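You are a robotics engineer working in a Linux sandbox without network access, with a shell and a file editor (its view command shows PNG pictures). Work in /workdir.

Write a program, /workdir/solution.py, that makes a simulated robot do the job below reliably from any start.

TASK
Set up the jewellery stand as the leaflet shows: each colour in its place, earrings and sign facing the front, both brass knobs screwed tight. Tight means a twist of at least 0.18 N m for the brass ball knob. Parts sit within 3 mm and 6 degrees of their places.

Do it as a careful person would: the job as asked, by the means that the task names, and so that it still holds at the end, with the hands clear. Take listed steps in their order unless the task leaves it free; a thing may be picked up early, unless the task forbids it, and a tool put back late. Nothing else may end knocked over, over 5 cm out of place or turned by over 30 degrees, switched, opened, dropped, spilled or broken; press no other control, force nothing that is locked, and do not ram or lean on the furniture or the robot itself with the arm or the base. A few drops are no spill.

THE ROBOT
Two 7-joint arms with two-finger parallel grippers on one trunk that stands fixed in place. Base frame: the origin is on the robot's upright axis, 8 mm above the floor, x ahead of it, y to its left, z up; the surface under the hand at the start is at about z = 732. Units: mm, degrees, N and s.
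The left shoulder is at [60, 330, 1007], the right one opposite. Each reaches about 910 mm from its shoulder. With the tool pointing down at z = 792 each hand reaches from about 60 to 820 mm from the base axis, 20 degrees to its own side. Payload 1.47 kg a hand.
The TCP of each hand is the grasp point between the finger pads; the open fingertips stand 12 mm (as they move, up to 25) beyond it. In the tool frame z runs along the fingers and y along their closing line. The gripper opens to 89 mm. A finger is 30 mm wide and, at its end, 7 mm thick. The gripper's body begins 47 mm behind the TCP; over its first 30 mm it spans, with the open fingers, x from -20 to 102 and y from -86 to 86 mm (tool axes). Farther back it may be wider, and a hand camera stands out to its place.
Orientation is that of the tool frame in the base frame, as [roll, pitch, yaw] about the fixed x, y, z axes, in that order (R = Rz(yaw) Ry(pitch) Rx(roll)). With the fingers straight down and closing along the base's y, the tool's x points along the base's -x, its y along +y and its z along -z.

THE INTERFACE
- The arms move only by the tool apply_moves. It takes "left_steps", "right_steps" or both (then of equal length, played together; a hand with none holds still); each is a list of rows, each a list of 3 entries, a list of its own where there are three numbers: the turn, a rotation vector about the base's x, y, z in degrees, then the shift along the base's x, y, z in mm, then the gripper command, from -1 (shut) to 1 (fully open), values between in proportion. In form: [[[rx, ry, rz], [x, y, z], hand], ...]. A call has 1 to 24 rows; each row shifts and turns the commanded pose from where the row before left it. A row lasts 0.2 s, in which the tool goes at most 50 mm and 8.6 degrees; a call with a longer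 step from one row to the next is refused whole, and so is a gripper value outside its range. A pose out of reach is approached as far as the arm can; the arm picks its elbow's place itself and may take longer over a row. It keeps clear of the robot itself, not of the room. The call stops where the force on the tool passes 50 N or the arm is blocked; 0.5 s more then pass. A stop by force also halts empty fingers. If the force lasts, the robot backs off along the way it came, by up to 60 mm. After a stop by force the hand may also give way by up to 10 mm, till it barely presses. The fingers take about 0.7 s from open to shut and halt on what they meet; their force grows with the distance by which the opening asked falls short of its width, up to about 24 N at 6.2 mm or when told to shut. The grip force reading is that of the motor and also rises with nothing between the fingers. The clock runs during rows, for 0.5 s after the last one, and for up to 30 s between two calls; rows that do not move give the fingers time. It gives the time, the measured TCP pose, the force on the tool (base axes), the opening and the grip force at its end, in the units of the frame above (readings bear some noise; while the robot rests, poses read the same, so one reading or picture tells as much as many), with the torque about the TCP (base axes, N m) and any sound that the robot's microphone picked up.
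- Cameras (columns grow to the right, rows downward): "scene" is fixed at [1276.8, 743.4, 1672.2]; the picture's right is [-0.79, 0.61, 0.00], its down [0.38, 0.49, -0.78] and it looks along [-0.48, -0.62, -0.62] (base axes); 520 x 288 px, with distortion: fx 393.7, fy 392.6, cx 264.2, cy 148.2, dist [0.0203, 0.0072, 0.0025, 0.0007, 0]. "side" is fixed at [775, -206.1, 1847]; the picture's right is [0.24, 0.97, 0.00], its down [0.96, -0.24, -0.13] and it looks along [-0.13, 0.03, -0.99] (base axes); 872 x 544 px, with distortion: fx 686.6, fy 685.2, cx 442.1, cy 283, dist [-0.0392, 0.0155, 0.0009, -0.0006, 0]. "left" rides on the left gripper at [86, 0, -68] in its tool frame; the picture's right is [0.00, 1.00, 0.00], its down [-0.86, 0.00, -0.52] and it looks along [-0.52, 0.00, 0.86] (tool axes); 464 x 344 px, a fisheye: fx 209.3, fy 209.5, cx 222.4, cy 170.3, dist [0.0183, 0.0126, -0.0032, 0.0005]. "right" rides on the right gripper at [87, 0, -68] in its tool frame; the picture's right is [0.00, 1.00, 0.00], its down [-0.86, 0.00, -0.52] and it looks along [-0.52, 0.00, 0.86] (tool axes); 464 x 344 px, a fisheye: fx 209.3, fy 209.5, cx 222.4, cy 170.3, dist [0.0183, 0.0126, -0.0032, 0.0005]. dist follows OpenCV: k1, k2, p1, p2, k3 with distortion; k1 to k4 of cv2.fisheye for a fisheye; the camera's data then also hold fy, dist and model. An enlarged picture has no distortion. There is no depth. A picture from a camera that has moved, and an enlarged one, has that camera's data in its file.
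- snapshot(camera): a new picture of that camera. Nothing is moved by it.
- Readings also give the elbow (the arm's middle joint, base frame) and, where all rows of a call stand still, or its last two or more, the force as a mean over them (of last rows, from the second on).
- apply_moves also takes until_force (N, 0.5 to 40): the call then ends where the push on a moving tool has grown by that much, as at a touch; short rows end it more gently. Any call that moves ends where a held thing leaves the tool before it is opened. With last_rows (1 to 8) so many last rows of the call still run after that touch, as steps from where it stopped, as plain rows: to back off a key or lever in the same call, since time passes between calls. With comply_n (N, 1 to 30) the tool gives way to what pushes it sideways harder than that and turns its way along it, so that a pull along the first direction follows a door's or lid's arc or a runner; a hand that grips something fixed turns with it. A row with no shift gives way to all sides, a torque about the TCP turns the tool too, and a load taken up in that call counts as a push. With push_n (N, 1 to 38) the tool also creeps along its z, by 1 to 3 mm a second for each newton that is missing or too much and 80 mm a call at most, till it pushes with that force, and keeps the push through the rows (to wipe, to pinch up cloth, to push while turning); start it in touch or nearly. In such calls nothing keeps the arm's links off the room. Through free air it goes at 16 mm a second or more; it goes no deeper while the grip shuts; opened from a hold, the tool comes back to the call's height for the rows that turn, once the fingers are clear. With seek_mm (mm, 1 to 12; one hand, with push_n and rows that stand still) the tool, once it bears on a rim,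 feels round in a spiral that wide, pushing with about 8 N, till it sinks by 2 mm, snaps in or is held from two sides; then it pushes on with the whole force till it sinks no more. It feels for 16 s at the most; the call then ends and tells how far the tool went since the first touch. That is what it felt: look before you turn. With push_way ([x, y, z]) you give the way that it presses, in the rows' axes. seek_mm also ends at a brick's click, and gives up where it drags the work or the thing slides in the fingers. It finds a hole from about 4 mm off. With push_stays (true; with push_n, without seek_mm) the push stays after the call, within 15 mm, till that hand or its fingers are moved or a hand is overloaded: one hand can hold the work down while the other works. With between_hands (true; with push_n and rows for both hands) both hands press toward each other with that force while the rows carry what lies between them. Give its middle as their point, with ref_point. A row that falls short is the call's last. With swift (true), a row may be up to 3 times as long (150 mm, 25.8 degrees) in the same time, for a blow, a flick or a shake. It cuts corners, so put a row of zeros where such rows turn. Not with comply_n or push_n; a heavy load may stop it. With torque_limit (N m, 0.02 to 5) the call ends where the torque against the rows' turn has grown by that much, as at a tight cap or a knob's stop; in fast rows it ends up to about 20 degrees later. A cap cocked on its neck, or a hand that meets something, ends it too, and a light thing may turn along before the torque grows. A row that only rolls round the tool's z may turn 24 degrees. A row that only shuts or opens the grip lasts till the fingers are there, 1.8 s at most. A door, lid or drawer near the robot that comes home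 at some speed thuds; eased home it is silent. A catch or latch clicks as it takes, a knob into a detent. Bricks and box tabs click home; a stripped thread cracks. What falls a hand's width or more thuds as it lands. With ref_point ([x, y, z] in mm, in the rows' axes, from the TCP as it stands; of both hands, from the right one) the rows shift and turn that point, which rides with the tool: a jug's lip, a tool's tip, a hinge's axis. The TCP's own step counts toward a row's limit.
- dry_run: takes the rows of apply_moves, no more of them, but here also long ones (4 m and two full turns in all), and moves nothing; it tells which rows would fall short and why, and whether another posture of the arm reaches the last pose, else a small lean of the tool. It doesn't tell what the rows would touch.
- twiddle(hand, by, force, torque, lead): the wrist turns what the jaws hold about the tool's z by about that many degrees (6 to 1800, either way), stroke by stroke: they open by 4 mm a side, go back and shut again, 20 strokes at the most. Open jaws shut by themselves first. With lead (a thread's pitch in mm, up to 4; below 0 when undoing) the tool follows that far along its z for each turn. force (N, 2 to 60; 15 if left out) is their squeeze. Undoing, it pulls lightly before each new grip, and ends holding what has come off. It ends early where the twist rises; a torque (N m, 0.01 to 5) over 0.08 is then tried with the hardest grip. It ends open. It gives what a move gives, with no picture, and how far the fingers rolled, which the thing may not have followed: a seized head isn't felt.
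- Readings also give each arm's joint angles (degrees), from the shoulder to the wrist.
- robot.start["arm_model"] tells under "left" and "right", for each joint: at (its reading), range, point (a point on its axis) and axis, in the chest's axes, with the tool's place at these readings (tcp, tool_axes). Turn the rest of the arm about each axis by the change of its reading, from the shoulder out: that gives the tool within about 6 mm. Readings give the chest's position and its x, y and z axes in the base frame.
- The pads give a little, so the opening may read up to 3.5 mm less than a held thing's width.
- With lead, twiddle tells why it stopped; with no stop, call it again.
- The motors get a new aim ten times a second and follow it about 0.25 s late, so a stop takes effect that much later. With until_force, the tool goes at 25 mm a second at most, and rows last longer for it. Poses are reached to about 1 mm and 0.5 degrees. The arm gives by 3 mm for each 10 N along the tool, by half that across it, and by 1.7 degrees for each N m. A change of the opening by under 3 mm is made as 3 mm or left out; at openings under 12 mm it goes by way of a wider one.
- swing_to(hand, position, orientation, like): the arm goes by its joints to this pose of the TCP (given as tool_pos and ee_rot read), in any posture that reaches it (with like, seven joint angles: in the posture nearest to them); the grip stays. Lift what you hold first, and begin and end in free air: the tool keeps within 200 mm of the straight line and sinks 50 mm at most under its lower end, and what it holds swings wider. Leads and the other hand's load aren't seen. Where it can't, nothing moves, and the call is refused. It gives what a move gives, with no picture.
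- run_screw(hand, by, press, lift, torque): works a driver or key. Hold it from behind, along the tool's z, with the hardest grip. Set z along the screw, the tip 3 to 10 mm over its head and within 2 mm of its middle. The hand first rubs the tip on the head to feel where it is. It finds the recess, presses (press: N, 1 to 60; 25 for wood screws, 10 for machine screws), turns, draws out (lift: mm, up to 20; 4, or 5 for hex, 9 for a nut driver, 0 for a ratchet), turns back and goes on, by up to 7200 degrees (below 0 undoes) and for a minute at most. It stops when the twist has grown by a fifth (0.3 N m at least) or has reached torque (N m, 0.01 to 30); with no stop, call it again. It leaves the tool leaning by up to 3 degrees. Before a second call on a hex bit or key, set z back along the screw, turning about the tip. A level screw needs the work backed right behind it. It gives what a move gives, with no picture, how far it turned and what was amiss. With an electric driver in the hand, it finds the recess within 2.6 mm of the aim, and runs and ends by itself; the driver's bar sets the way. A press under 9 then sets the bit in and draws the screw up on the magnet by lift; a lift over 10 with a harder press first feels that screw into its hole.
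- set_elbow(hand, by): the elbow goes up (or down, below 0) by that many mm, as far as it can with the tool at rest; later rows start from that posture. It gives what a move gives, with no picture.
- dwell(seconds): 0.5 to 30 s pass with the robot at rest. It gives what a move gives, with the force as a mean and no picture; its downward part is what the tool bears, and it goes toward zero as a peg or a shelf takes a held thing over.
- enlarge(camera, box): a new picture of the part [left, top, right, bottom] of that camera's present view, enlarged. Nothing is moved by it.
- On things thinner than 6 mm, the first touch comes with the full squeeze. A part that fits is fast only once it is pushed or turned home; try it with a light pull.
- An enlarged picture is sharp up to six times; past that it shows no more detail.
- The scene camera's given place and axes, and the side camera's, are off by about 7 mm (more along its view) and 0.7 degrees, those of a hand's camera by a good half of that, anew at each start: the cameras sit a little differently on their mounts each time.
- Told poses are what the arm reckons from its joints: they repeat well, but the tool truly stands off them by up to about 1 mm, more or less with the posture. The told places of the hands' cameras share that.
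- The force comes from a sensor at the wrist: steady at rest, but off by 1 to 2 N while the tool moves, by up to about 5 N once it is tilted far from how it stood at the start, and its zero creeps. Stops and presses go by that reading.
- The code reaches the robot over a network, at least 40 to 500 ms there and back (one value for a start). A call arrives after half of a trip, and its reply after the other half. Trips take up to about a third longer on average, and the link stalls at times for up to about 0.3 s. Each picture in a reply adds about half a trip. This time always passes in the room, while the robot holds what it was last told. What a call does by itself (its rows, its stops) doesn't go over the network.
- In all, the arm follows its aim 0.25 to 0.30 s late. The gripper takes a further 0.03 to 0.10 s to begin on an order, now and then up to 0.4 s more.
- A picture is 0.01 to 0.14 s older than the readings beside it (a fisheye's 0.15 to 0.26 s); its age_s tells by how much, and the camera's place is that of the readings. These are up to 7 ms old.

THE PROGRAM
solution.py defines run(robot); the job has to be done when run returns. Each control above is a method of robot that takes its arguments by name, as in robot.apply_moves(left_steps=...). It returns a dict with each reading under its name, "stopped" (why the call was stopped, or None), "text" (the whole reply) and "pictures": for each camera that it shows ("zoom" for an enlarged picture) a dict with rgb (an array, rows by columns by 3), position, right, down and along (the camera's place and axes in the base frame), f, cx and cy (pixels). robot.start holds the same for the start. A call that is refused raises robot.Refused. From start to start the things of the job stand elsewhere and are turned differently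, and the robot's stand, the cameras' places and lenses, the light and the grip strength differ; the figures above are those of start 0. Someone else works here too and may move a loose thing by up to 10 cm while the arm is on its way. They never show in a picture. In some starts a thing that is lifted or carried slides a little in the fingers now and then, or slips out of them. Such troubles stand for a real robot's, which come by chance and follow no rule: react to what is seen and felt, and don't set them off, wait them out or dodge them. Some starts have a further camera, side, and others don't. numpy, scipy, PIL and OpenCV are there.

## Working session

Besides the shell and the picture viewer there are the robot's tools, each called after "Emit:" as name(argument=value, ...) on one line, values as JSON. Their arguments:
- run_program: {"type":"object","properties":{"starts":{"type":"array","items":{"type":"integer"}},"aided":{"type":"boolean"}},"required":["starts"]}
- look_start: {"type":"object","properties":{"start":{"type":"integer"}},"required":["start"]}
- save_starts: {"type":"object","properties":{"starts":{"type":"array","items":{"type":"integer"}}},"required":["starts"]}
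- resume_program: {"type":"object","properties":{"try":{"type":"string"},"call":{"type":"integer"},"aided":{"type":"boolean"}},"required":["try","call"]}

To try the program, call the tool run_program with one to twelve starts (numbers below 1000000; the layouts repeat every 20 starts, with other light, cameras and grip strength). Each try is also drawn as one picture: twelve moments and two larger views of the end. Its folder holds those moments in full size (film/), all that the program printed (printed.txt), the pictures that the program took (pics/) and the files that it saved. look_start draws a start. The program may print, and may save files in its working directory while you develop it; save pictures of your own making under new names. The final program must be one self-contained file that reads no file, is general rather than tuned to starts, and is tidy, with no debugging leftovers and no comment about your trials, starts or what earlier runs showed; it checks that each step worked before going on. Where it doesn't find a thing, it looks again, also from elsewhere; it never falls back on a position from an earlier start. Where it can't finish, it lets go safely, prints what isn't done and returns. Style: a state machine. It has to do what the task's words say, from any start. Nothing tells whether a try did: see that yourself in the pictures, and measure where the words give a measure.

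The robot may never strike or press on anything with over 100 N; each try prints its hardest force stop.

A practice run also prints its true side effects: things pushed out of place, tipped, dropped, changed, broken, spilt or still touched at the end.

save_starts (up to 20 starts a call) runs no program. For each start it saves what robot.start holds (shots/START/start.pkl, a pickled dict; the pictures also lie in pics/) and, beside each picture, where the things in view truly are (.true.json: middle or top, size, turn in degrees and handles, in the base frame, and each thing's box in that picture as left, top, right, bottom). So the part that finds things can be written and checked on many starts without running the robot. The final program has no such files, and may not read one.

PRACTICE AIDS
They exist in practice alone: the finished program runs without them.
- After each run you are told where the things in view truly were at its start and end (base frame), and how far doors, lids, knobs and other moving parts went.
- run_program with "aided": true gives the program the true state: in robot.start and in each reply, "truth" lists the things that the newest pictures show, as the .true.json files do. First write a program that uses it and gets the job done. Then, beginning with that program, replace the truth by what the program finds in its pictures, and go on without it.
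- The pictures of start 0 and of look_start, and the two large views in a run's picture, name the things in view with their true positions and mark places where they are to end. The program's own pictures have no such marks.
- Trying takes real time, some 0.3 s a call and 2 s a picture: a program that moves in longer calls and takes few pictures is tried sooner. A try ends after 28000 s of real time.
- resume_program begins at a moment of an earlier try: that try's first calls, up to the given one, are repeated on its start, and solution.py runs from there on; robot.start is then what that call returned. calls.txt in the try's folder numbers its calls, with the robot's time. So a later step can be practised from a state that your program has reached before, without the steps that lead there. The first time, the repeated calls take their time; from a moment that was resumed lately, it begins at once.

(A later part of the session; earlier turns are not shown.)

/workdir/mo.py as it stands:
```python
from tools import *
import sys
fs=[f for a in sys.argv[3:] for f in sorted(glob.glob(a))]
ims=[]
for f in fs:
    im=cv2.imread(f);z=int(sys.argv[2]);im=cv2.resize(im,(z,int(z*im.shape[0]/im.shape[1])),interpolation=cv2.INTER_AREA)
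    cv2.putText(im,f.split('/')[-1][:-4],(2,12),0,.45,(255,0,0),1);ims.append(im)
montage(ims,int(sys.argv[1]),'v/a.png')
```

Emit:
run_program(starts=[92,93,95,97,98,99], aided=true)

```text
start 92: the program ran to its end; ended at 2989 s after 1034 calls; force stops 0; side effects: none; picture: runs/050_start92/film.png
truly, at the start (base frame, mm): cream display plinth middle [731.0, 106.0, 759.0], turned 90.0 degrees; square brass post middle [695.0, -336.0, 806.0], turned 95.0 degrees; square brass post middle [690.0, -276.0, 806.0], turned 95.0 degrees; walnut bridge middle [814.0, -211.0, 777.0], turned 95.0 degrees; grey ring cone middle [705.0, -435.0, 757.0], turned 128.0 degrees; wide gold ring middle [705.0, 396.0, 768.0], turned -173.0 degrees; pink earring card middle [624.0, 532.0, 784.0], turned 93.0 degrees; green brooch pad middle [788.0, 470.0, 775.0], turned -127.0 degrees; grey ring cone middle [602.0, -267.0, 774.0], turned 56.0 degrees; wide red ring middle [692.0, 451.0, 768.0], turned 93.0 degrees; blue earring card middle [634.0, 356.0, 784.0], turned 93.0 degrees; purple brooch pad middle [761.0, 537.0, 775.0], turned 93.0 degrees; grey ring cone middle [622.0, -89.0, 774.0], turned -136.0 degrees; wide teal ring middle [719.0, 301.0, 752.0], turned 154.0 degrees; yellow earring card middle [629.0, 444.0, 784.0], turned 93.0 degrees; orange brooch pad middle [771.0, 367.0, 775.0], turned 93.0 degrees
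truly, at the end (base frame, mm): cream display plinth middle [731.0, 106.0, 759.0], turned 90.0 degrees; square brass post middle [664.0, 228.0, 812.0], turned -92.0 degrees; square brass post middle [666.0, -17.0, 812.0], turned 88.0 degrees; walnut bridge middle [665.0, 107.0, 849.0], turned 91.0 degrees; grey ring cone middle [666.0, 44.0, 873.0], turned 109.0 degrees; wide gold ring middle [666.0, 44.0, 871.0], turned 152.0 degrees; pink earring card middle [728.0, 31.0, 791.0], turned 90.0 degrees; green brooch pad middle [792.0, -4.0, 777.0], turned -180.0 degrees; grey ring cone middle [664.0, 169.0, 873.0], turned 157.0 degrees; wide red ring middle [665.0, 106.0, 871.0], turned 43.0 degrees; blue earring card middle [733.0, 106.0, 790.0], turned 90.0 degrees; purple brooch pad middle [791.0, 66.0, 777.0], turned 91.0 degrees; grey ring cone middle [665.0, 106.0, 873.0], turned -149.0 degrees; wide teal ring middle [665.0, 169.0, 871.0], turned -133.0 degrees; yellow earring card middle [732.0, 181.0, 790.0], turned 90.0 degrees; orange brooch pad middle [791.0, 137.0, 777.0], turned 91.0 degrees
knob 2: tightened with 0.31 N m
knob 1: the gold knob has slipped out of the fingers
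knob 1: tightened with 0.30 N m
card 2: DROP
sign 1: DROP
sign 1: the black sign is no longer where it was
sign 1: no grip takes the black sign to its place for now
sign 1: no grip takes the black sign to its place for now
sign 1: the black sign is taking many moves
sign 1: no grip takes the black sign to its place for now
sign 1: no grip takes the black sign to its place for now
sign 1: no grip takes the black sign to its place for now
sign 1: no grip takes the black sign to its place for now
sign 1: the black sign is taking many moves
sign 1: no grip takes the black sign to its place for now
sign 1: no grip takes the black sign to its place for now
sign 1: no grip takes the black sign to its place for now
sign 1: no grip takes the black sign to its place for now
sign 1: the black sign is taking many moves
Not done: sign 1
tilts ca6 ca6 ca6
real 3332 s, cpu 876 s, 417 MB

start 93: the program ran to its end; ended at 2847 s after 1066 calls; force stops 0; side effects: none; picture: runs/050_start93/film.png
truly, at the start (base frame, mm): cream display plinth middle [696.0, 158.0, 754.0], turned 98.0 degrees; square brass post middle [681.0, -309.0, 800.0], turned 98.0 degrees; square brass post middle [672.0, -249.0, 800.0], turned 98.0 degrees; walnut bridge middle [792.0, -177.0, 772.0], turned 98.0 degrees; grey ring cone middle [718.0, -358.0, 768.0], turned -139.0 degrees; wide gold ring middle [614.0, 440.0, 762.0], turned -16.0 degrees; pink earring card middle [547.0, 559.0, 779.0], turned 98.0 degrees; green brooch pad middle [695.0, 491.0, 769.0], turned 98.0 degrees; grey ring cone middle [624.0, -287.0, 768.0], turned -149.0 degrees; wide red ring middle [621.0, 485.0, 762.0], turned 98.0 degrees; blue earring card middle [572.0, 385.0, 779.0], turned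 98.0 degrees; purple brooch pad middle [717.0, 551.0, 769.0], turned -90.0 degrees; grey ring cone middle [648.0, -30.0, 768.0], turned 158.0 degrees; wide teal ring middle [639.0, 357.0, 762.0], turned -17.0 degrees; yellow earring card middle [559.0, 472.0, 779.0], turned 98.0 degrees; orange brooch pad middle [707.0, 407.0, 769.0], turned 98.0 degrees
truly, at the end (base frame, mm): cream display plinth middle [696.0, 158.0, 754.0], turned 98.0 degrees; square brass post middle [648.0, 28.0, 806.0], turned 96.0 degrees; square brass post middle [613.0, 270.0, 806.0], turned 96.0 degrees; walnut bridge middle [631.0, 150.0, 844.0], turned 98.0 degrees; grey ring cone middle [640.0, 89.0, 867.0], turned -17.0 degrees; wide gold ring middle [641.0, 88.0, 865.0], turned -82.0 degrees; pink earring card middle [706.0, 84.0, 785.0], turned 98.0 degrees; green brooch pad middle [771.0, 57.0, 771.0], turned 8.0 degrees; grey ring cone middle [622.0, 212.0, 867.0], turned -133.0 degrees; wide red ring middle [632.0, 149.0, 865.0], turned 62.0 degrees; blue earring card middle [696.0, 158.0, 785.0], turned 98.0 degrees; purple brooch pad middle [760.0, 127.0, 771.0], turned -82.0 degrees; grey ring cone middle [632.0, 150.0, 867.0], turned 127.0 degrees; wide teal ring middle [623.0, 211.0, 865.0], turned -34.0 degrees; yellow earring card middle [685.0, 232.0, 785.0], turned 98.0 degrees; orange brooch pad middle [751.0, 196.0, 771.0], turned 98.0 degrees
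knob 2: tightened with 0.31 N m
knob 1: tightened with 0.34 N m
card 3: DROP
sign 1: DROP
sign 1: no grip takes the black sign to its place for now
sign 1: no grip takes the black sign to its place for now
sign 1: the black sign is no longer where it was
sign 1: the black sign is taking many moves
sign 1: no grip takes the black sign to its place for now
sign 1: no grip takes the black sign to its place for now
sign 1: no grip takes the black sign to its place for now
sign 1: the black sign is taking many moves
The stand is set up.
tilts 
real 3162 s, cpu 772 s, 417 MB

start 95: the program ran to its end; ended at 2499 s after 1118 calls; force stops 0; side effects: none; picture: runs/050_start95/film.png
truly, at the start (base frame, mm): cream display plinth middle [700.0, 42.0, 754.0], turned 96.0 degrees; square brass post middle [710.0, -400.0, 800.0], turned 96.0 degrees; square brass post middle [704.0, -340.0, 800.0], turned 96.0 degrees; walnut bridge middle [827.0, -273.0, 772.0], turned 96.0 degrees; grey ring cone middle [612.0, -223.0, 752.0], turned 111.0 degrees; wide gold ring middle [647.0, 337.0, 762.0], turned 99.0 degrees; pink earring card middle [564.0, 462.0, 779.0], turned 99.0 degrees; green brooch pad middle [713.0, 396.0, 769.0], turned 99.0 degrees; grey ring cone middle [620.0, -368.0, 752.0], turned 105.0 degrees; wide red ring middle [619.0, 394.0, 762.0], turned 12.0 degrees; blue earring card middle [591.0, 288.0, 779.0], turned 99.0 degrees; purple brooch pad middle [740.0, 464.0, 769.0], turned 118.0 degrees; grey ring cone middle [606.0, -187.0, 753.0], turned 140.0 degrees; wide teal ring middle [655.0, 286.0, 762.0], turned 99.0 degrees; yellow earring card middle [578.0, 375.0, 779.0], turned 99.0 degrees; orange brooch pad middle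 [726.0, 312.0, 769.0], turned 99.0 degrees
truly, at the end (base frame, mm): cream display plinth middle [700.0, 42.0, 754.0], turned 96.0 degrees; square brass post middle [621.0, 156.0, 806.0], turned 94.0 degrees; square brass post middle [648.0, -87.0, 806.0], turned 94.0 degrees; walnut bridge middle [634.0, 36.0, 844.0], turned 96.0 degrees; grey ring cone middle [628.0, 98.0, 867.0], turned -45.0 degrees; wide gold ring middle [641.0, -25.0, 865.0], turned 51.0 degrees; pink earring card middle [708.0, -33.0, 785.0], turned 96.0 degrees; green brooch pad middle [772.0, -60.0, 771.0], turned 96.0 degrees; grey ring cone middle [634.0, 35.0, 867.0], turned -20.0 degrees; wide red ring middle [634.0, 36.0, 865.0], turned -39.0 degrees; blue earring card middle [701.0, 42.0, 785.0], turned 96.0 degrees; purple brooch pad middle [764.0, 9.0, 771.0], turned 97.0 degrees; grey ring cone middle [641.0, -25.0, 867.0], turned -93.0 degrees; wide teal ring middle [628.0, 98.0, 865.0], turned 85.0 degrees; yellow earring card middle [692.0, 117.0, 785.0], turned 96.0 degrees; orange brooch pad middle [757.0, 78.0, 771.0], turned 96.0 degrees
knob 2: tightened with 0.27 N m
knob 1: tightened with 0.27 N m
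cone 3: no grip takes the grey cone to its place for now
cone 1: the fingers have not shut on the grey cone
card 2: DROP
sign 1: DROP
The stand is set up.
tilts ca1 ca2
real 2727 s, cpu 523 s, 372 MB

start 97: the program ran to its end; ended at 2141 s after 973 calls; force stops 0; side effects: none; picture: runs/050_start97/film.png
truly, at the start (base frame, mm): cream display plinth middle [715.0, 22.0, 753.0], turned 101.0 degrees; square brass post middle [755.0, -428.0, 800.0], turned 104.0 degrees; square brass post middle [741.0, -370.0, 800.0], turned 104.0 degrees; walnut bridge middle [853.0, -285.0, 771.0], turned 104.0 degrees; grey ring cone middle [650.0, -310.0, 768.0], turned -160.0 degrees; wide gold ring middle [636.0, 294.0, 762.0], turned 101.0 degrees; pink earring card middle [549.0, 416.0, 778.0], turned 101.0 degrees; green brooch pad middle [700.0, 355.0, 769.0], turned 101.0 degrees; grey ring cone middle [710.0, -502.0, 768.0], turned 48.0 degrees; wide red ring middle [613.0, 338.0, 762.0], turned -39.0 degrees; blue earring card middle [581.0, 243.0, 778.0], turned 101.0 degrees; purple brooch pad middle [684.0, 439.0, 769.0], turned 101.0 degrees; grey ring cone middle [662.0, -376.0, 768.0], turned -59.0 degrees; wide teal ring middle [645.0, 243.0, 762.0], turned 101.0 degrees; yellow earring card middle [565.0, 330.0, 778.0], turned 101.0 degrees; orange brooch pad middle [715.0, 272.0, 769.0], turned 101.0 degrees
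truly, at the end (base frame, mm): cream display plinth middle [715.0, 22.0, 753.0], turned 101.0 degrees; square brass post middle [628.0, 130.0, 806.0], turned 99.0 degrees; square brass post middle [673.0, -110.0, 806.0], turned 98.0 degrees; walnut bridge middle [650.0, 10.0, 843.0], turned 101.0 degrees; grey ring cone middle [639.0, 72.0, 867.0], turned -1.0 degrees; wide gold ring middle [662.0, -51.0, 865.0], turned 85.0 degrees; pink earring card middle [729.0, -51.0, 784.0], turned 101.0 degrees; green brooch pad middle [795.0, -75.0, 771.0], turned 101.0 degrees; grey ring cone middle [650.0, 10.0, 867.0], turned 65.0 degrees; wide red ring middle [650.0, 10.0, 865.0], turned -56.0 degrees; blue earring card middle [715.0, 22.0, 784.0], turned 101.0 degrees; purple brooch pad middle [782.0, -6.0, 771.0], turned -169.0 degrees; grey ring cone middle [662.0, -50.0, 867.0], turned -29.0 degrees; wide teal ring middle [639.0, 71.0, 865.0], turned -20.0 degrees; yellow earring card middle [701.0, 96.0, 784.0], turned 101.0 degrees; orange brooch pad middle [769.0, 63.0, 771.0], turned 101.0 degrees
bridge 1: the walnut bridge is taking many moves
knob 2: tightened with 0.27 N m
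knob 1: tightened with 0.29 N m
ring 3: the teal ring is no longer where it was
card 1: DROP
sign 1: DROP
The stand is set up.
tilts ca1
real 2253 s, cpu 412 s, 370 MB

start 98: the program ran to its end; ended at 2500 s after 997 calls; force stops 0; side effects: none; picture: runs/050_start98/film.png
truly, at the start (base frame, mm): cream display plinth middle [694.0, -108.0, 754.0], turned 86.0 degrees; square brass post middle [578.0, -561.0, 801.0], turned 86.0 degrees; square brass post middle [582.0, -501.0, 801.0], turned 86.0 degrees; walnut bridge middle [715.0, -456.0, 772.0], turned 86.0 degrees; grey ring cone middle [586.0, -278.0, 769.0], turned 94.0 degrees; wide gold ring middle [687.0, 175.0, 762.0], turned 86.0 degrees; pink earring card middle [635.0, 315.0, 779.0], turned 86.0 degrees; green brooch pad middle [764.0, 217.0, 770.0], turned 86.0 degrees; grey ring cone middle [591.0, -387.0, 776.0], turned 86.0 degrees; wide red ring middle [691.0, 227.0, 762.0], turned 86.0 degrees; blue earring card middle [621.0, 140.0, 779.0], turned 86.0 degrees; purple brooch pad middle [771.0, 302.0, 770.0], turned 86.0 degrees; grey ring cone middle [529.0, -566.0, 769.0], turned -164.0 degrees; wide teal ring middle [683.0, 123.0, 762.0], turned 86.0 degrees; yellow earring card middle [628.0, 227.0, 779.0], turned 86.0 degrees; orange brooch pad middle [758.0, 132.0, 770.0], turned 86.0 degrees
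truly, at the end (base frame, mm): cream display plinth middle [694.0, -108.0, 754.0], turned 86.0 degrees; square brass post middle [637.0, 18.0, 807.0], turned 83.0 degrees; square brass post middle [619.0, -225.0, 807.0], turned 83.0 degrees; walnut bridge middle [628.0, -103.0, 844.0], turned 85.0 degrees; grey ring cone middle [624.0, -164.0, 868.0], turned -145.0 degrees; wide gold ring middle [624.0, -164.0, 865.0], turned 38.0 degrees; pink earring card middle [688.0, -183.0, 785.0], turned 86.0 degrees; green brooch pad middle [745.0, -223.0, 772.0], turned 176.0 degrees; grey ring cone middle [634.0, -42.0, 868.0], turned 116.0 degrees; wide red ring middle [629.0, -104.0, 865.0], turned 62.0 degrees; blue earring card middle [694.0, -109.0, 785.0], turned 86.0 degrees; purple brooch pad middle [750.0, -153.0, 772.0], turned 85.0 degrees; grey ring cone middle [629.0, -103.0, 868.0], turned -134.0 degrees; wide teal ring middle [634.0, -42.0, 865.0], turned 84.0 degrees; yellow earring card middle [700.0, -34.0, 785.0], turned 86.0 degrees; orange brooch pad middle [756.0, -83.0, 772.0], turned 86.0 degrees
knob 2: tightened with 0.29 N m
knob 1: tightened with 0.32 N m
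card 2: DROP
sign 1: DROP
sign 1: no grip takes the black sign to its place for now
sign 1: no grip takes the black sign to its place for now
sign 1: the black sign is no longer where it was
sign 1: the black sign is taking many moves
sign 1: the black sign is no longer where it was
sign 1: the black sign is no longer where it was
sign 1: the black sign is no longer where it was
sign 1: the black sign is taking many moves
The stand is set up.
tilts ca1
real 2746 s, cpu 650 s, 425 MB

start 99: the program ran to its end; ended at 2305 s after 1024 calls; force stops 0; side effects: none; picture: runs/050_start99/film.png
truly, at the start (base frame, mm): cream display plinth middle [678.0, -31.0, 759.0], turned 90.0 degrees; square brass post middle [682.0, -496.0, 806.0], turned 95.0 degrees; square brass post middle [676.0, -436.0, 806.0], turned 95.0 degrees; walnut bridge middle [800.0, -370.0, 777.0], turned 95.0 degrees; grey ring cone middle [579.0, -310.0, 757.0], turned 119.0 degrees; wide gold ring middle [684.0, 254.0, 768.0], turned 90.0 degrees; pink earring card middle [621.0, 390.0, 784.0], turned 90.0 degrees; green brooch pad middle [758.0, 303.0, 775.0], turned 90.0 degrees; grey ring cone middle [590.0, -357.0, 757.0], turned 97.0 degrees; wide red ring middle [665.0, 320.0, 768.0], turned 77.0 degrees; blue earring card middle [622.0, 214.0, 784.0], turned 90.0 degrees; purple brooch pad middle [758.0, 388.0, 775.0], turned 90.0 degrees; grey ring cone middle [585.0, -230.0, 774.0], turned 150.0 degrees; wide teal ring middle [685.0, 202.0, 768.0], turned 90.0 degrees; yellow earring card middle [621.0, 302.0, 784.0], turned 90.0 degrees; orange brooch pad middle [759.0, 218.0, 775.0], turned 90.0 degrees
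truly, at the end (base frame, mm): cream display plinth middle [678.0, -31.0, 759.0], turned 90.0 degrees; square brass post middle [612.0, 91.0, 812.0], turned 88.0 degrees; square brass post middle [612.0, -153.0, 812.0], turned 88.0 degrees; walnut bridge middle [612.0, -32.0, 849.0], turned 91.0 degrees; grey ring cone middle [612.0, -32.0, 873.0], turned -17.0 degrees; wide gold ring middle [613.0, -93.0, 871.0], turned 51.0 degrees; pink earring card middle [678.0, -106.0, 790.0], turned 90.0 degrees; green brooch pad middle [739.0, -141.0, 777.0], turned 90.0 degrees; grey ring cone middle [612.0, -93.0, 873.0], turned 39.0 degrees; wide red ring middle [613.0, -31.0, 871.0], turned 29.0 degrees; blue earring card middle [678.0, -31.0, 790.0], turned 90.0 degrees; purple brooch pad middle [738.0, -70.0, 777.0], turned 90.0 degrees; grey ring cone middle [612.0, 30.0, 873.0], turned 153.0 degrees; wide teal ring middle [612.0, 31.0, 871.0], turned 72.0 degrees; yellow earring card middle [678.0, 44.0, 790.0], turned 90.0 degrees; orange brooch pad middle [737.0, 0.0, 777.0], turned 90.0 degrees
knob 2: tightened with 0.33 N m
knob 1: tightened with 0.32 N m
card 3: DROP
sign 1: DROP
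The stand is set up.
tilts ca1 ca1 ca1
real 2443 s, cpu 451 s, 365 MB
```

```bash
cd /workdir; cp -r src src_050; for s in 92 93 98; do echo == $s; grep "sign" runs/050_start$s/log.txt | grep -v "   fit\|recover\|set_down\|align" | cut -c1-150 | head -34; done; grep bridge runs/050_start97/log.txt | grep -v "   fit" | cut -c1-150; python3 mo.py 6 300 $(for s in 92 93 98; do ls runs/050_start$s/o*sign* | sed -n '4,15p'; done)
```

```text
== 92
771 locate_sign0 black sign [683.1 531.8 777.5] tilt 1 [ 0.3 -0.2  0. ] 2s
771 plan_sign0 left cost 1.3 GRASP goal lean 12/13 tilt 0 74 74 0s
778 grasp_sign0 58.0 22.9 [-0.5 -1.6 -1. ] 0s
780 carry_sign0 SETBACK DROP
790 locate_sign0 black sign [831.6 229.  781.4] tilt 90 [42.7 18.6 10.9] 51s
790 plan_sign0 left cost 26.2 GRASP [681.9 488.1 764. ] lean 37/43 tilt 90 68 68 3s
793 approach_sign0 SETBACK the black sign is no longer where it was
821 locate_sign0 black sign [750.6 327.8 764. ] tilt 90 [-54.8  73.6 -17.4] 133s
821 plan_sign0 SETBACK no grip takes the black sign to its place for now
825 locate_sign0 black sign [750.1 327.7 764. ] tilt 90 [-0.5 -0.   0. ] 7s
825 plan_sign0 SETBACK no grip takes the black sign to its place for now
876 survey_sign0 746.5690797494694 [730.6 105.6 758.6] [ 3.3 -2.2 -2.  -0.4 -0.6 -0.5  0.7 -0.1  0.3] [ 0.3 -3.2  0.4 -0.3 -0.2  0.5 -0.7  0.1 -0.3] 5
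883 locate_sign0 black sign [750.3 327.3 764.1] tilt 90 [ 0.6 -0.3  1.6] 8s
883 plan_sign0 SETBACK the black sign is taking many moves
887 locate_sign0 black sign [750.5 327.3 764.1] tilt 90 [ 0.2 -0.1  0. ] 8s
887 plan_sign0 SETBACK no grip takes the black sign to its place for now
891 locate_sign0 black sign [750.1 327.2 764.1] tilt 90 [-0.4  0.   0. ] 7s
891 plan_sign0 SETBACK no grip takes the black sign to its place for now
895 locate_sign0 black sign [750.3 327.1 764.1] tilt 90 [ 0.2 -0.2 -0. ] 7s
895 plan_sign0 SETBACK no grip takes the black sign to its place for now
946 survey_sign0 746.5066393455717 [730.7 105.7 758.5] [ 3.3 -2.1 -2.1 -0.3 -0.6 -0.4  0.7 -0.   0.3] [ 0.3 -3.2  0.3 -0.3 -0.2  0.5 -0.7  0.1 -0.4] 5
953 locate_sign0 black sign [750.6 327.3 764. ] tilt 90 [ 0.7 -0.4  1.4] 8s
953 plan_sign0 SETBACK no grip takes the black sign to its place for now
957 locate_sign0 black sign [750.4 327.4 764. ] tilt 90 [-0.1  0.1  0. ] 7s
957 plan_sign0 SETBACK the black sign is taking many moves
961 locate_sign0 black sign [750.5 327.1 764. ] tilt 90 [ 0.1 -0.3  0. ] 7s
961 plan_sign0 SETBACK no grip takes the black sign to its place for now
965 locate_sign0 black sign [750.4 327.3 764. ] tilt 90 [-0.1  0.2  0. ] 7s
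965 plan_sign0 SETBACK no grip takes the black sign to its place for now
1016 survey_sign0 746.9898454326031 [730.6 105.6 759. ] [ 3.6 -2.3 -2.4 -0.4 -0.7 -0.5  0.7  0.2  0.2] [ 0.4 -3.2  0.  -0.2 -0.2  0.5 -0.7 -0.1 -0.3] 
1023 locate_sign0 black sign [750.3 327.4 764.5] tilt 90 [ 0.4 -0.1  1.8] 8s
1023 plan_sign0 SETBACK no grip takes the black sign to its place for now
1027 locate_sign0 black sign [750.6 327.4 764.5] tilt 90 [ 0.3 -0.1  0. ] 7s
1027 plan_sign0 SETBACK no grip takes the black sign to its place for now
== 93
660 locate_sign0 black sign [605.7 564.  772.2] tilt 1 [0.8 0.2 0. ] 2s
660 plan_sign0 left cost 0.9 GRASP goal lean 7/7 tilt 0 74 74 0s
667 grasp_sign0 58.1 28.1 [-0.5 -0.2 -1. ] 0s
669 carry_sign0 SETBACK DROP
682 locate_sign0 black sign [787.9 188.1 744.1] tilt 41 [  58.1 -172.4  -32.7] 78s
682 plan_sign0 SETBACK no grip takes the black sign to its place for now
694 locate_sign0 black sign [808.8  98.8 769.1] tilt 35 [ 16.3 -60.9  23.4] 77s
694 plan_sign0 SETBACK no grip takes the black sign to its place for now
698 locate_sign0 black sign [808.9  80.8 786.6] tilt 8 [  5.6 -31.   13. ] 24s
698 plan_sign0 left cost 7.4 GRASP goal lean 23/31 tilt 0 74 74 0s
701 approach_sign0 SETBACK the black sign is no longer where it was
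753 survey_sign0 740.8812098526632 [695.3 157.2 752.9] [ 3.5 -2.3  1.2 -0.8 -0.4 -0.2 -0.4  0.7 -0.6] [-3.1 -0.6 -0.7 -0.2  0.  -0.7  0.4 -0.6  0.6] 5
760 locate_sign0 black sign [716.5 452.6 758.4] tilt 90 [ 0.5 -0.3  1.8] 8s
760 plan_sign0 SETBACK the black sign is taking many moves
764 locate_sign0 black sign [716.5 452.5 758.4] tilt 90 [ 0.  -0.1  0. ] 6s
764 plan_sign0 left cost 13.0 GRASP [614.8 523.6 758.4] lean 0/0 tilt 90 74 74 7s
773 grasp_sign0 58.1 27.1 [-0.8 -0.4 -0.4] 0s
784 locate_sign0 black sign [611.4 550.5 758.4] tilt 90 [-0.2 -0.2  0. ] 7s
784 plan_sign0 SETBACK no grip takes the black sign to its place for now
788 locate_sign0 black sign [611.6 550.7 758.4] tilt 90 [0.2 0.2 0. ] 8s
788 plan_sign0 SETBACK no grip takes the black sign to its place for now
792 locate_sign0 black sign [611.  550.5 758.4] tilt 90 [-0.6 -0.2  0. ] 6s
792 plan_sign0 SETBACK no grip takes the black sign to its place for now
844 survey_sign0 740.7919241416452 [695.1 157.1 752.8] [ 3.4 -2.2  1.5 -0.8 -0.5 -0.2 -0.3  0.3 -0.7] [-3.4 -0.6 -0.4 -0.3  0.  -0.7  0.4 -0.3  0.7] 5
851 locate_sign0 black sign [611.4 550.  758.3] tilt 90 [ 0.1 -0.4 -0. ] 7s
851 plan_sign0 SETBACK the black sign is taking many moves
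855 locate_sign0 black sign [611.3 550.7 758.3] tilt 90 [0.  0.7 0. ] 6s
855 plan_sign0 left cost 47.2 GRASP [605.6 564.3 745.8] lean 43/47 tilt 0 74 74 6s
864 grasp_sign0 58.1 27.2 [-0.5 -0.2 -0.8] 0s
877 seat_sign0 CARRY [ 0.1  0.2 36.5  0.2 -0.2 -0.1] [-0.6  0.1 -0.6] 0s
886 seat_sign0 CARRY [ 0.6 -0.6 36.3  0.5 -0.8  0. ] [-0.4  0.2 -0.5] 0s
891 seat_sign0 RELEASE [ 1.9  0.5  5.9  0.5 -0.7 -0.3] [ 0.2 -0.4  5.1] 0s
901 locate_sign0 black sign [609.7 565.7 758.3] tilt 90 [-21.6  -3.2  12.5] 8s
901 plan_sign0 left cost 13.0 GRASP [614.9 523.5 758.3] lean 0/0 tilt 90 74 74 6s
== 98
650 locate_sign0 black sign [692.8 306.7 772.5] tilt 1 [-0.8  0.5  0. ] 2s
650 plan_sign0 left cost 3.5 GRASP goal lean 18/19 tilt 0 74 74 0s
657 grasp_sign0 58.0 27.6 [-0.3 -0.1  0.2] 0s
659 carry_sign0 SETBACK DROP
665 locate_sign0 black sign [753.9  37.6 760.9] tilt 170 [-10.8   8.4  21. ] 27s
665 plan_sign0 SETBACK no grip takes the black sign to its place for now
669 locate_sign0 black sign [734.8  46.9 741.7] tilt 132 [ -1.9  -1.6 -27.5] 26s
669 plan_sign0 SETBACK no grip takes the black sign to its place for now
673 locate_sign0 black sign [734.8  38.9 770.2] tilt 91 [ 7.7 -3.5 11.8] 27s
673 plan_sign0 left cost 22.5 GRASP [594.2 402.2 743. ] lean 49/25 tilt 90 68 68 4s
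680 approach_sign0 SETBACK the black sign is no longer where it was
732 survey_sign0 741.3511791497016 [ 693.1 -109.3  753.4] [-1.5 -2.   3.9 -0.1 -0.4 -0.4  0.2 -0.3 -0.2] [-1.1 -2.4  6.4  0.  -0.3  0.2 -0.2  0.3  0.2
739 locate_sign0 black sign [695.5 301.1 762. ] tilt 37 [-10.9 -17.   -5.2] 24s
739 plan_sign0 SETBACK the black sign is taking many moves
743 locate_sign0 black sign [696.5 306.2 769.7] tilt 107 [ 14.8 -11.7  36.2] 23s
743 plan_sign0 left cost 24.9 GRASP [774.1 464.6 742.9] lean 28/49 tilt 90 68 68 4s
747 approach_sign0 SETBACK the black sign is no longer where it was
753 locate_sign0 black sign [700.6 306.2 768.1] tilt 95 [ 3.  -1.1 -7.1] 24s
753 plan_sign0 left cost 22.9 GRASP [758.6 265.2 758.8] lean 23/37 tilt 90 68 68 3s
756 approach_sign0 SETBACK the black sign is no longer where it was
761 locate_sign0 black sign [705.8 315.9 776. ] tilt 74 [-0.3 11.4 -1.4] 25s
761 plan_sign0 left cost 26.5 GRASP [758.6 265.2 758.8] lean 25/37 tilt 90 68 68 8s
764 approach_sign0 SETBACK the black sign is no longer where it was
815 survey_sign0 741.4955558026496 [ 693.3 -109.   753.5] [-1.5 -2.   4.  -0.1 -0.5 -0.4  0.5 -0.2 -0.1] [-1.1 -2.3  6.2  0.1 -0.3  0.2 -0.5  0.2  0.1
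822 locate_sign0 black sign [735.6 130.  759. ] tilt 90 [ 1.4 -0.6  0. ] 6s
822 plan_sign0 left cost 41.0 GRASP [693.3 307.9 746.5] lean 31/59 tilt 0 74 74 21s
832 grasp_sign0 58.0 26.4 [-0.4 -0.7  0.3] 0s
838 seat_sign0 RELEASE [-0.1  0.3 -1.3 -0.2 -1.4 -0. ] [-1.  -1.2  5.9] 0s
848 locate_sign0 black sign [694.6 308.1 772.5] tilt 1 [ 0.3 -0.2  0. ] 3s
848 plan_sign0 SETBACK the black sign is taking many moves
855 locate_sign0 black sign [693.7 308.3 772.5] tilt 1 [-0.9  0.3  0. ] 3s
855 plan_sign0 left cost 18.1 GRASP [693.8 308.4 746.5] lean 1/0 tilt 0 19 19 3s
863 grasp_sign0 2.8 24.5 [ 0.1 -0.3  0.2] 0s
871 seat_sign0 RELEASE [ 1.7 -0.1 -0.6 -0.3  0.8 -0. ] [-0.8 -0.6  5.8] 0s
99 locate_bridge0 walnut bridge [ 852.4 -285.1  771.2] tilt 0 [-0.6 -0.   0. ] 1s
99 plan_bridge0 1s
153 locate_bridge0 walnut bridge [ 852.5 -285.5  771.2] tilt 0 [ 0.  -0.3  0. ] 1s
153 plan_bridge0 right cost 5.0 DRAG [ 753.4 -310.1  757.6] lean 24/24 tilt 0 60 60 1s
161 drag_bridge0 0s
170 locate_bridge0 walnut bridge [ 819.8 -292.4  769.4] tilt 18 [68.1 18.1  6.1] 6s
170 plan_bridge0 right cost 3.3 PULL [ 711.  -319.5  763.6] lean 24/24 tilt 18 60 60 3s
177 pull_bridge0 0s
186 locate_bridge0 walnut bridge [ 804.6 -296.3  763.6] tilt 0 [93.7 23.2 -6. ] 5s
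186 plan_bridge0 right cost 1.8 PULL [ 752.2 -309.3  757.6] lean 20/20 tilt 0 60 60 1s
192 pull_bridge0 0s
197 locate_bridge0 walnut bridge [ 756.6 -309.3  763.4] tilt 0 [ 4.4  0.  -0.2] 3s
197 plan_bridge0 SETBACK the walnut bridge is taking many moves
197 recover_bridge0 0s
204 locate_bridge0 walnut bridge [ 756.6 -309.4  763.8] tilt 1 [ 0.1 -0.1  0.4] 3s
204 plan_bridge0 right cost 1.6 GRASP goal lean 1/0 tilt 0 58 58 0s
211 grasp_bridge0 42.0 20.7 [ 0.1  0.1 -1.1] 0s
216 seat_bridge0 RELEASE [-0.   1.   0.   0.1 -0.3  0.1] [0.2 0.2 4.2] 0s
219 verify_bridge0 True [ 0.5  0.2 -0.1] [-0.   0.   0.1] lean 4.1 [('pink', 1), ('blue', 1), ('yell', 1)] 0s
```

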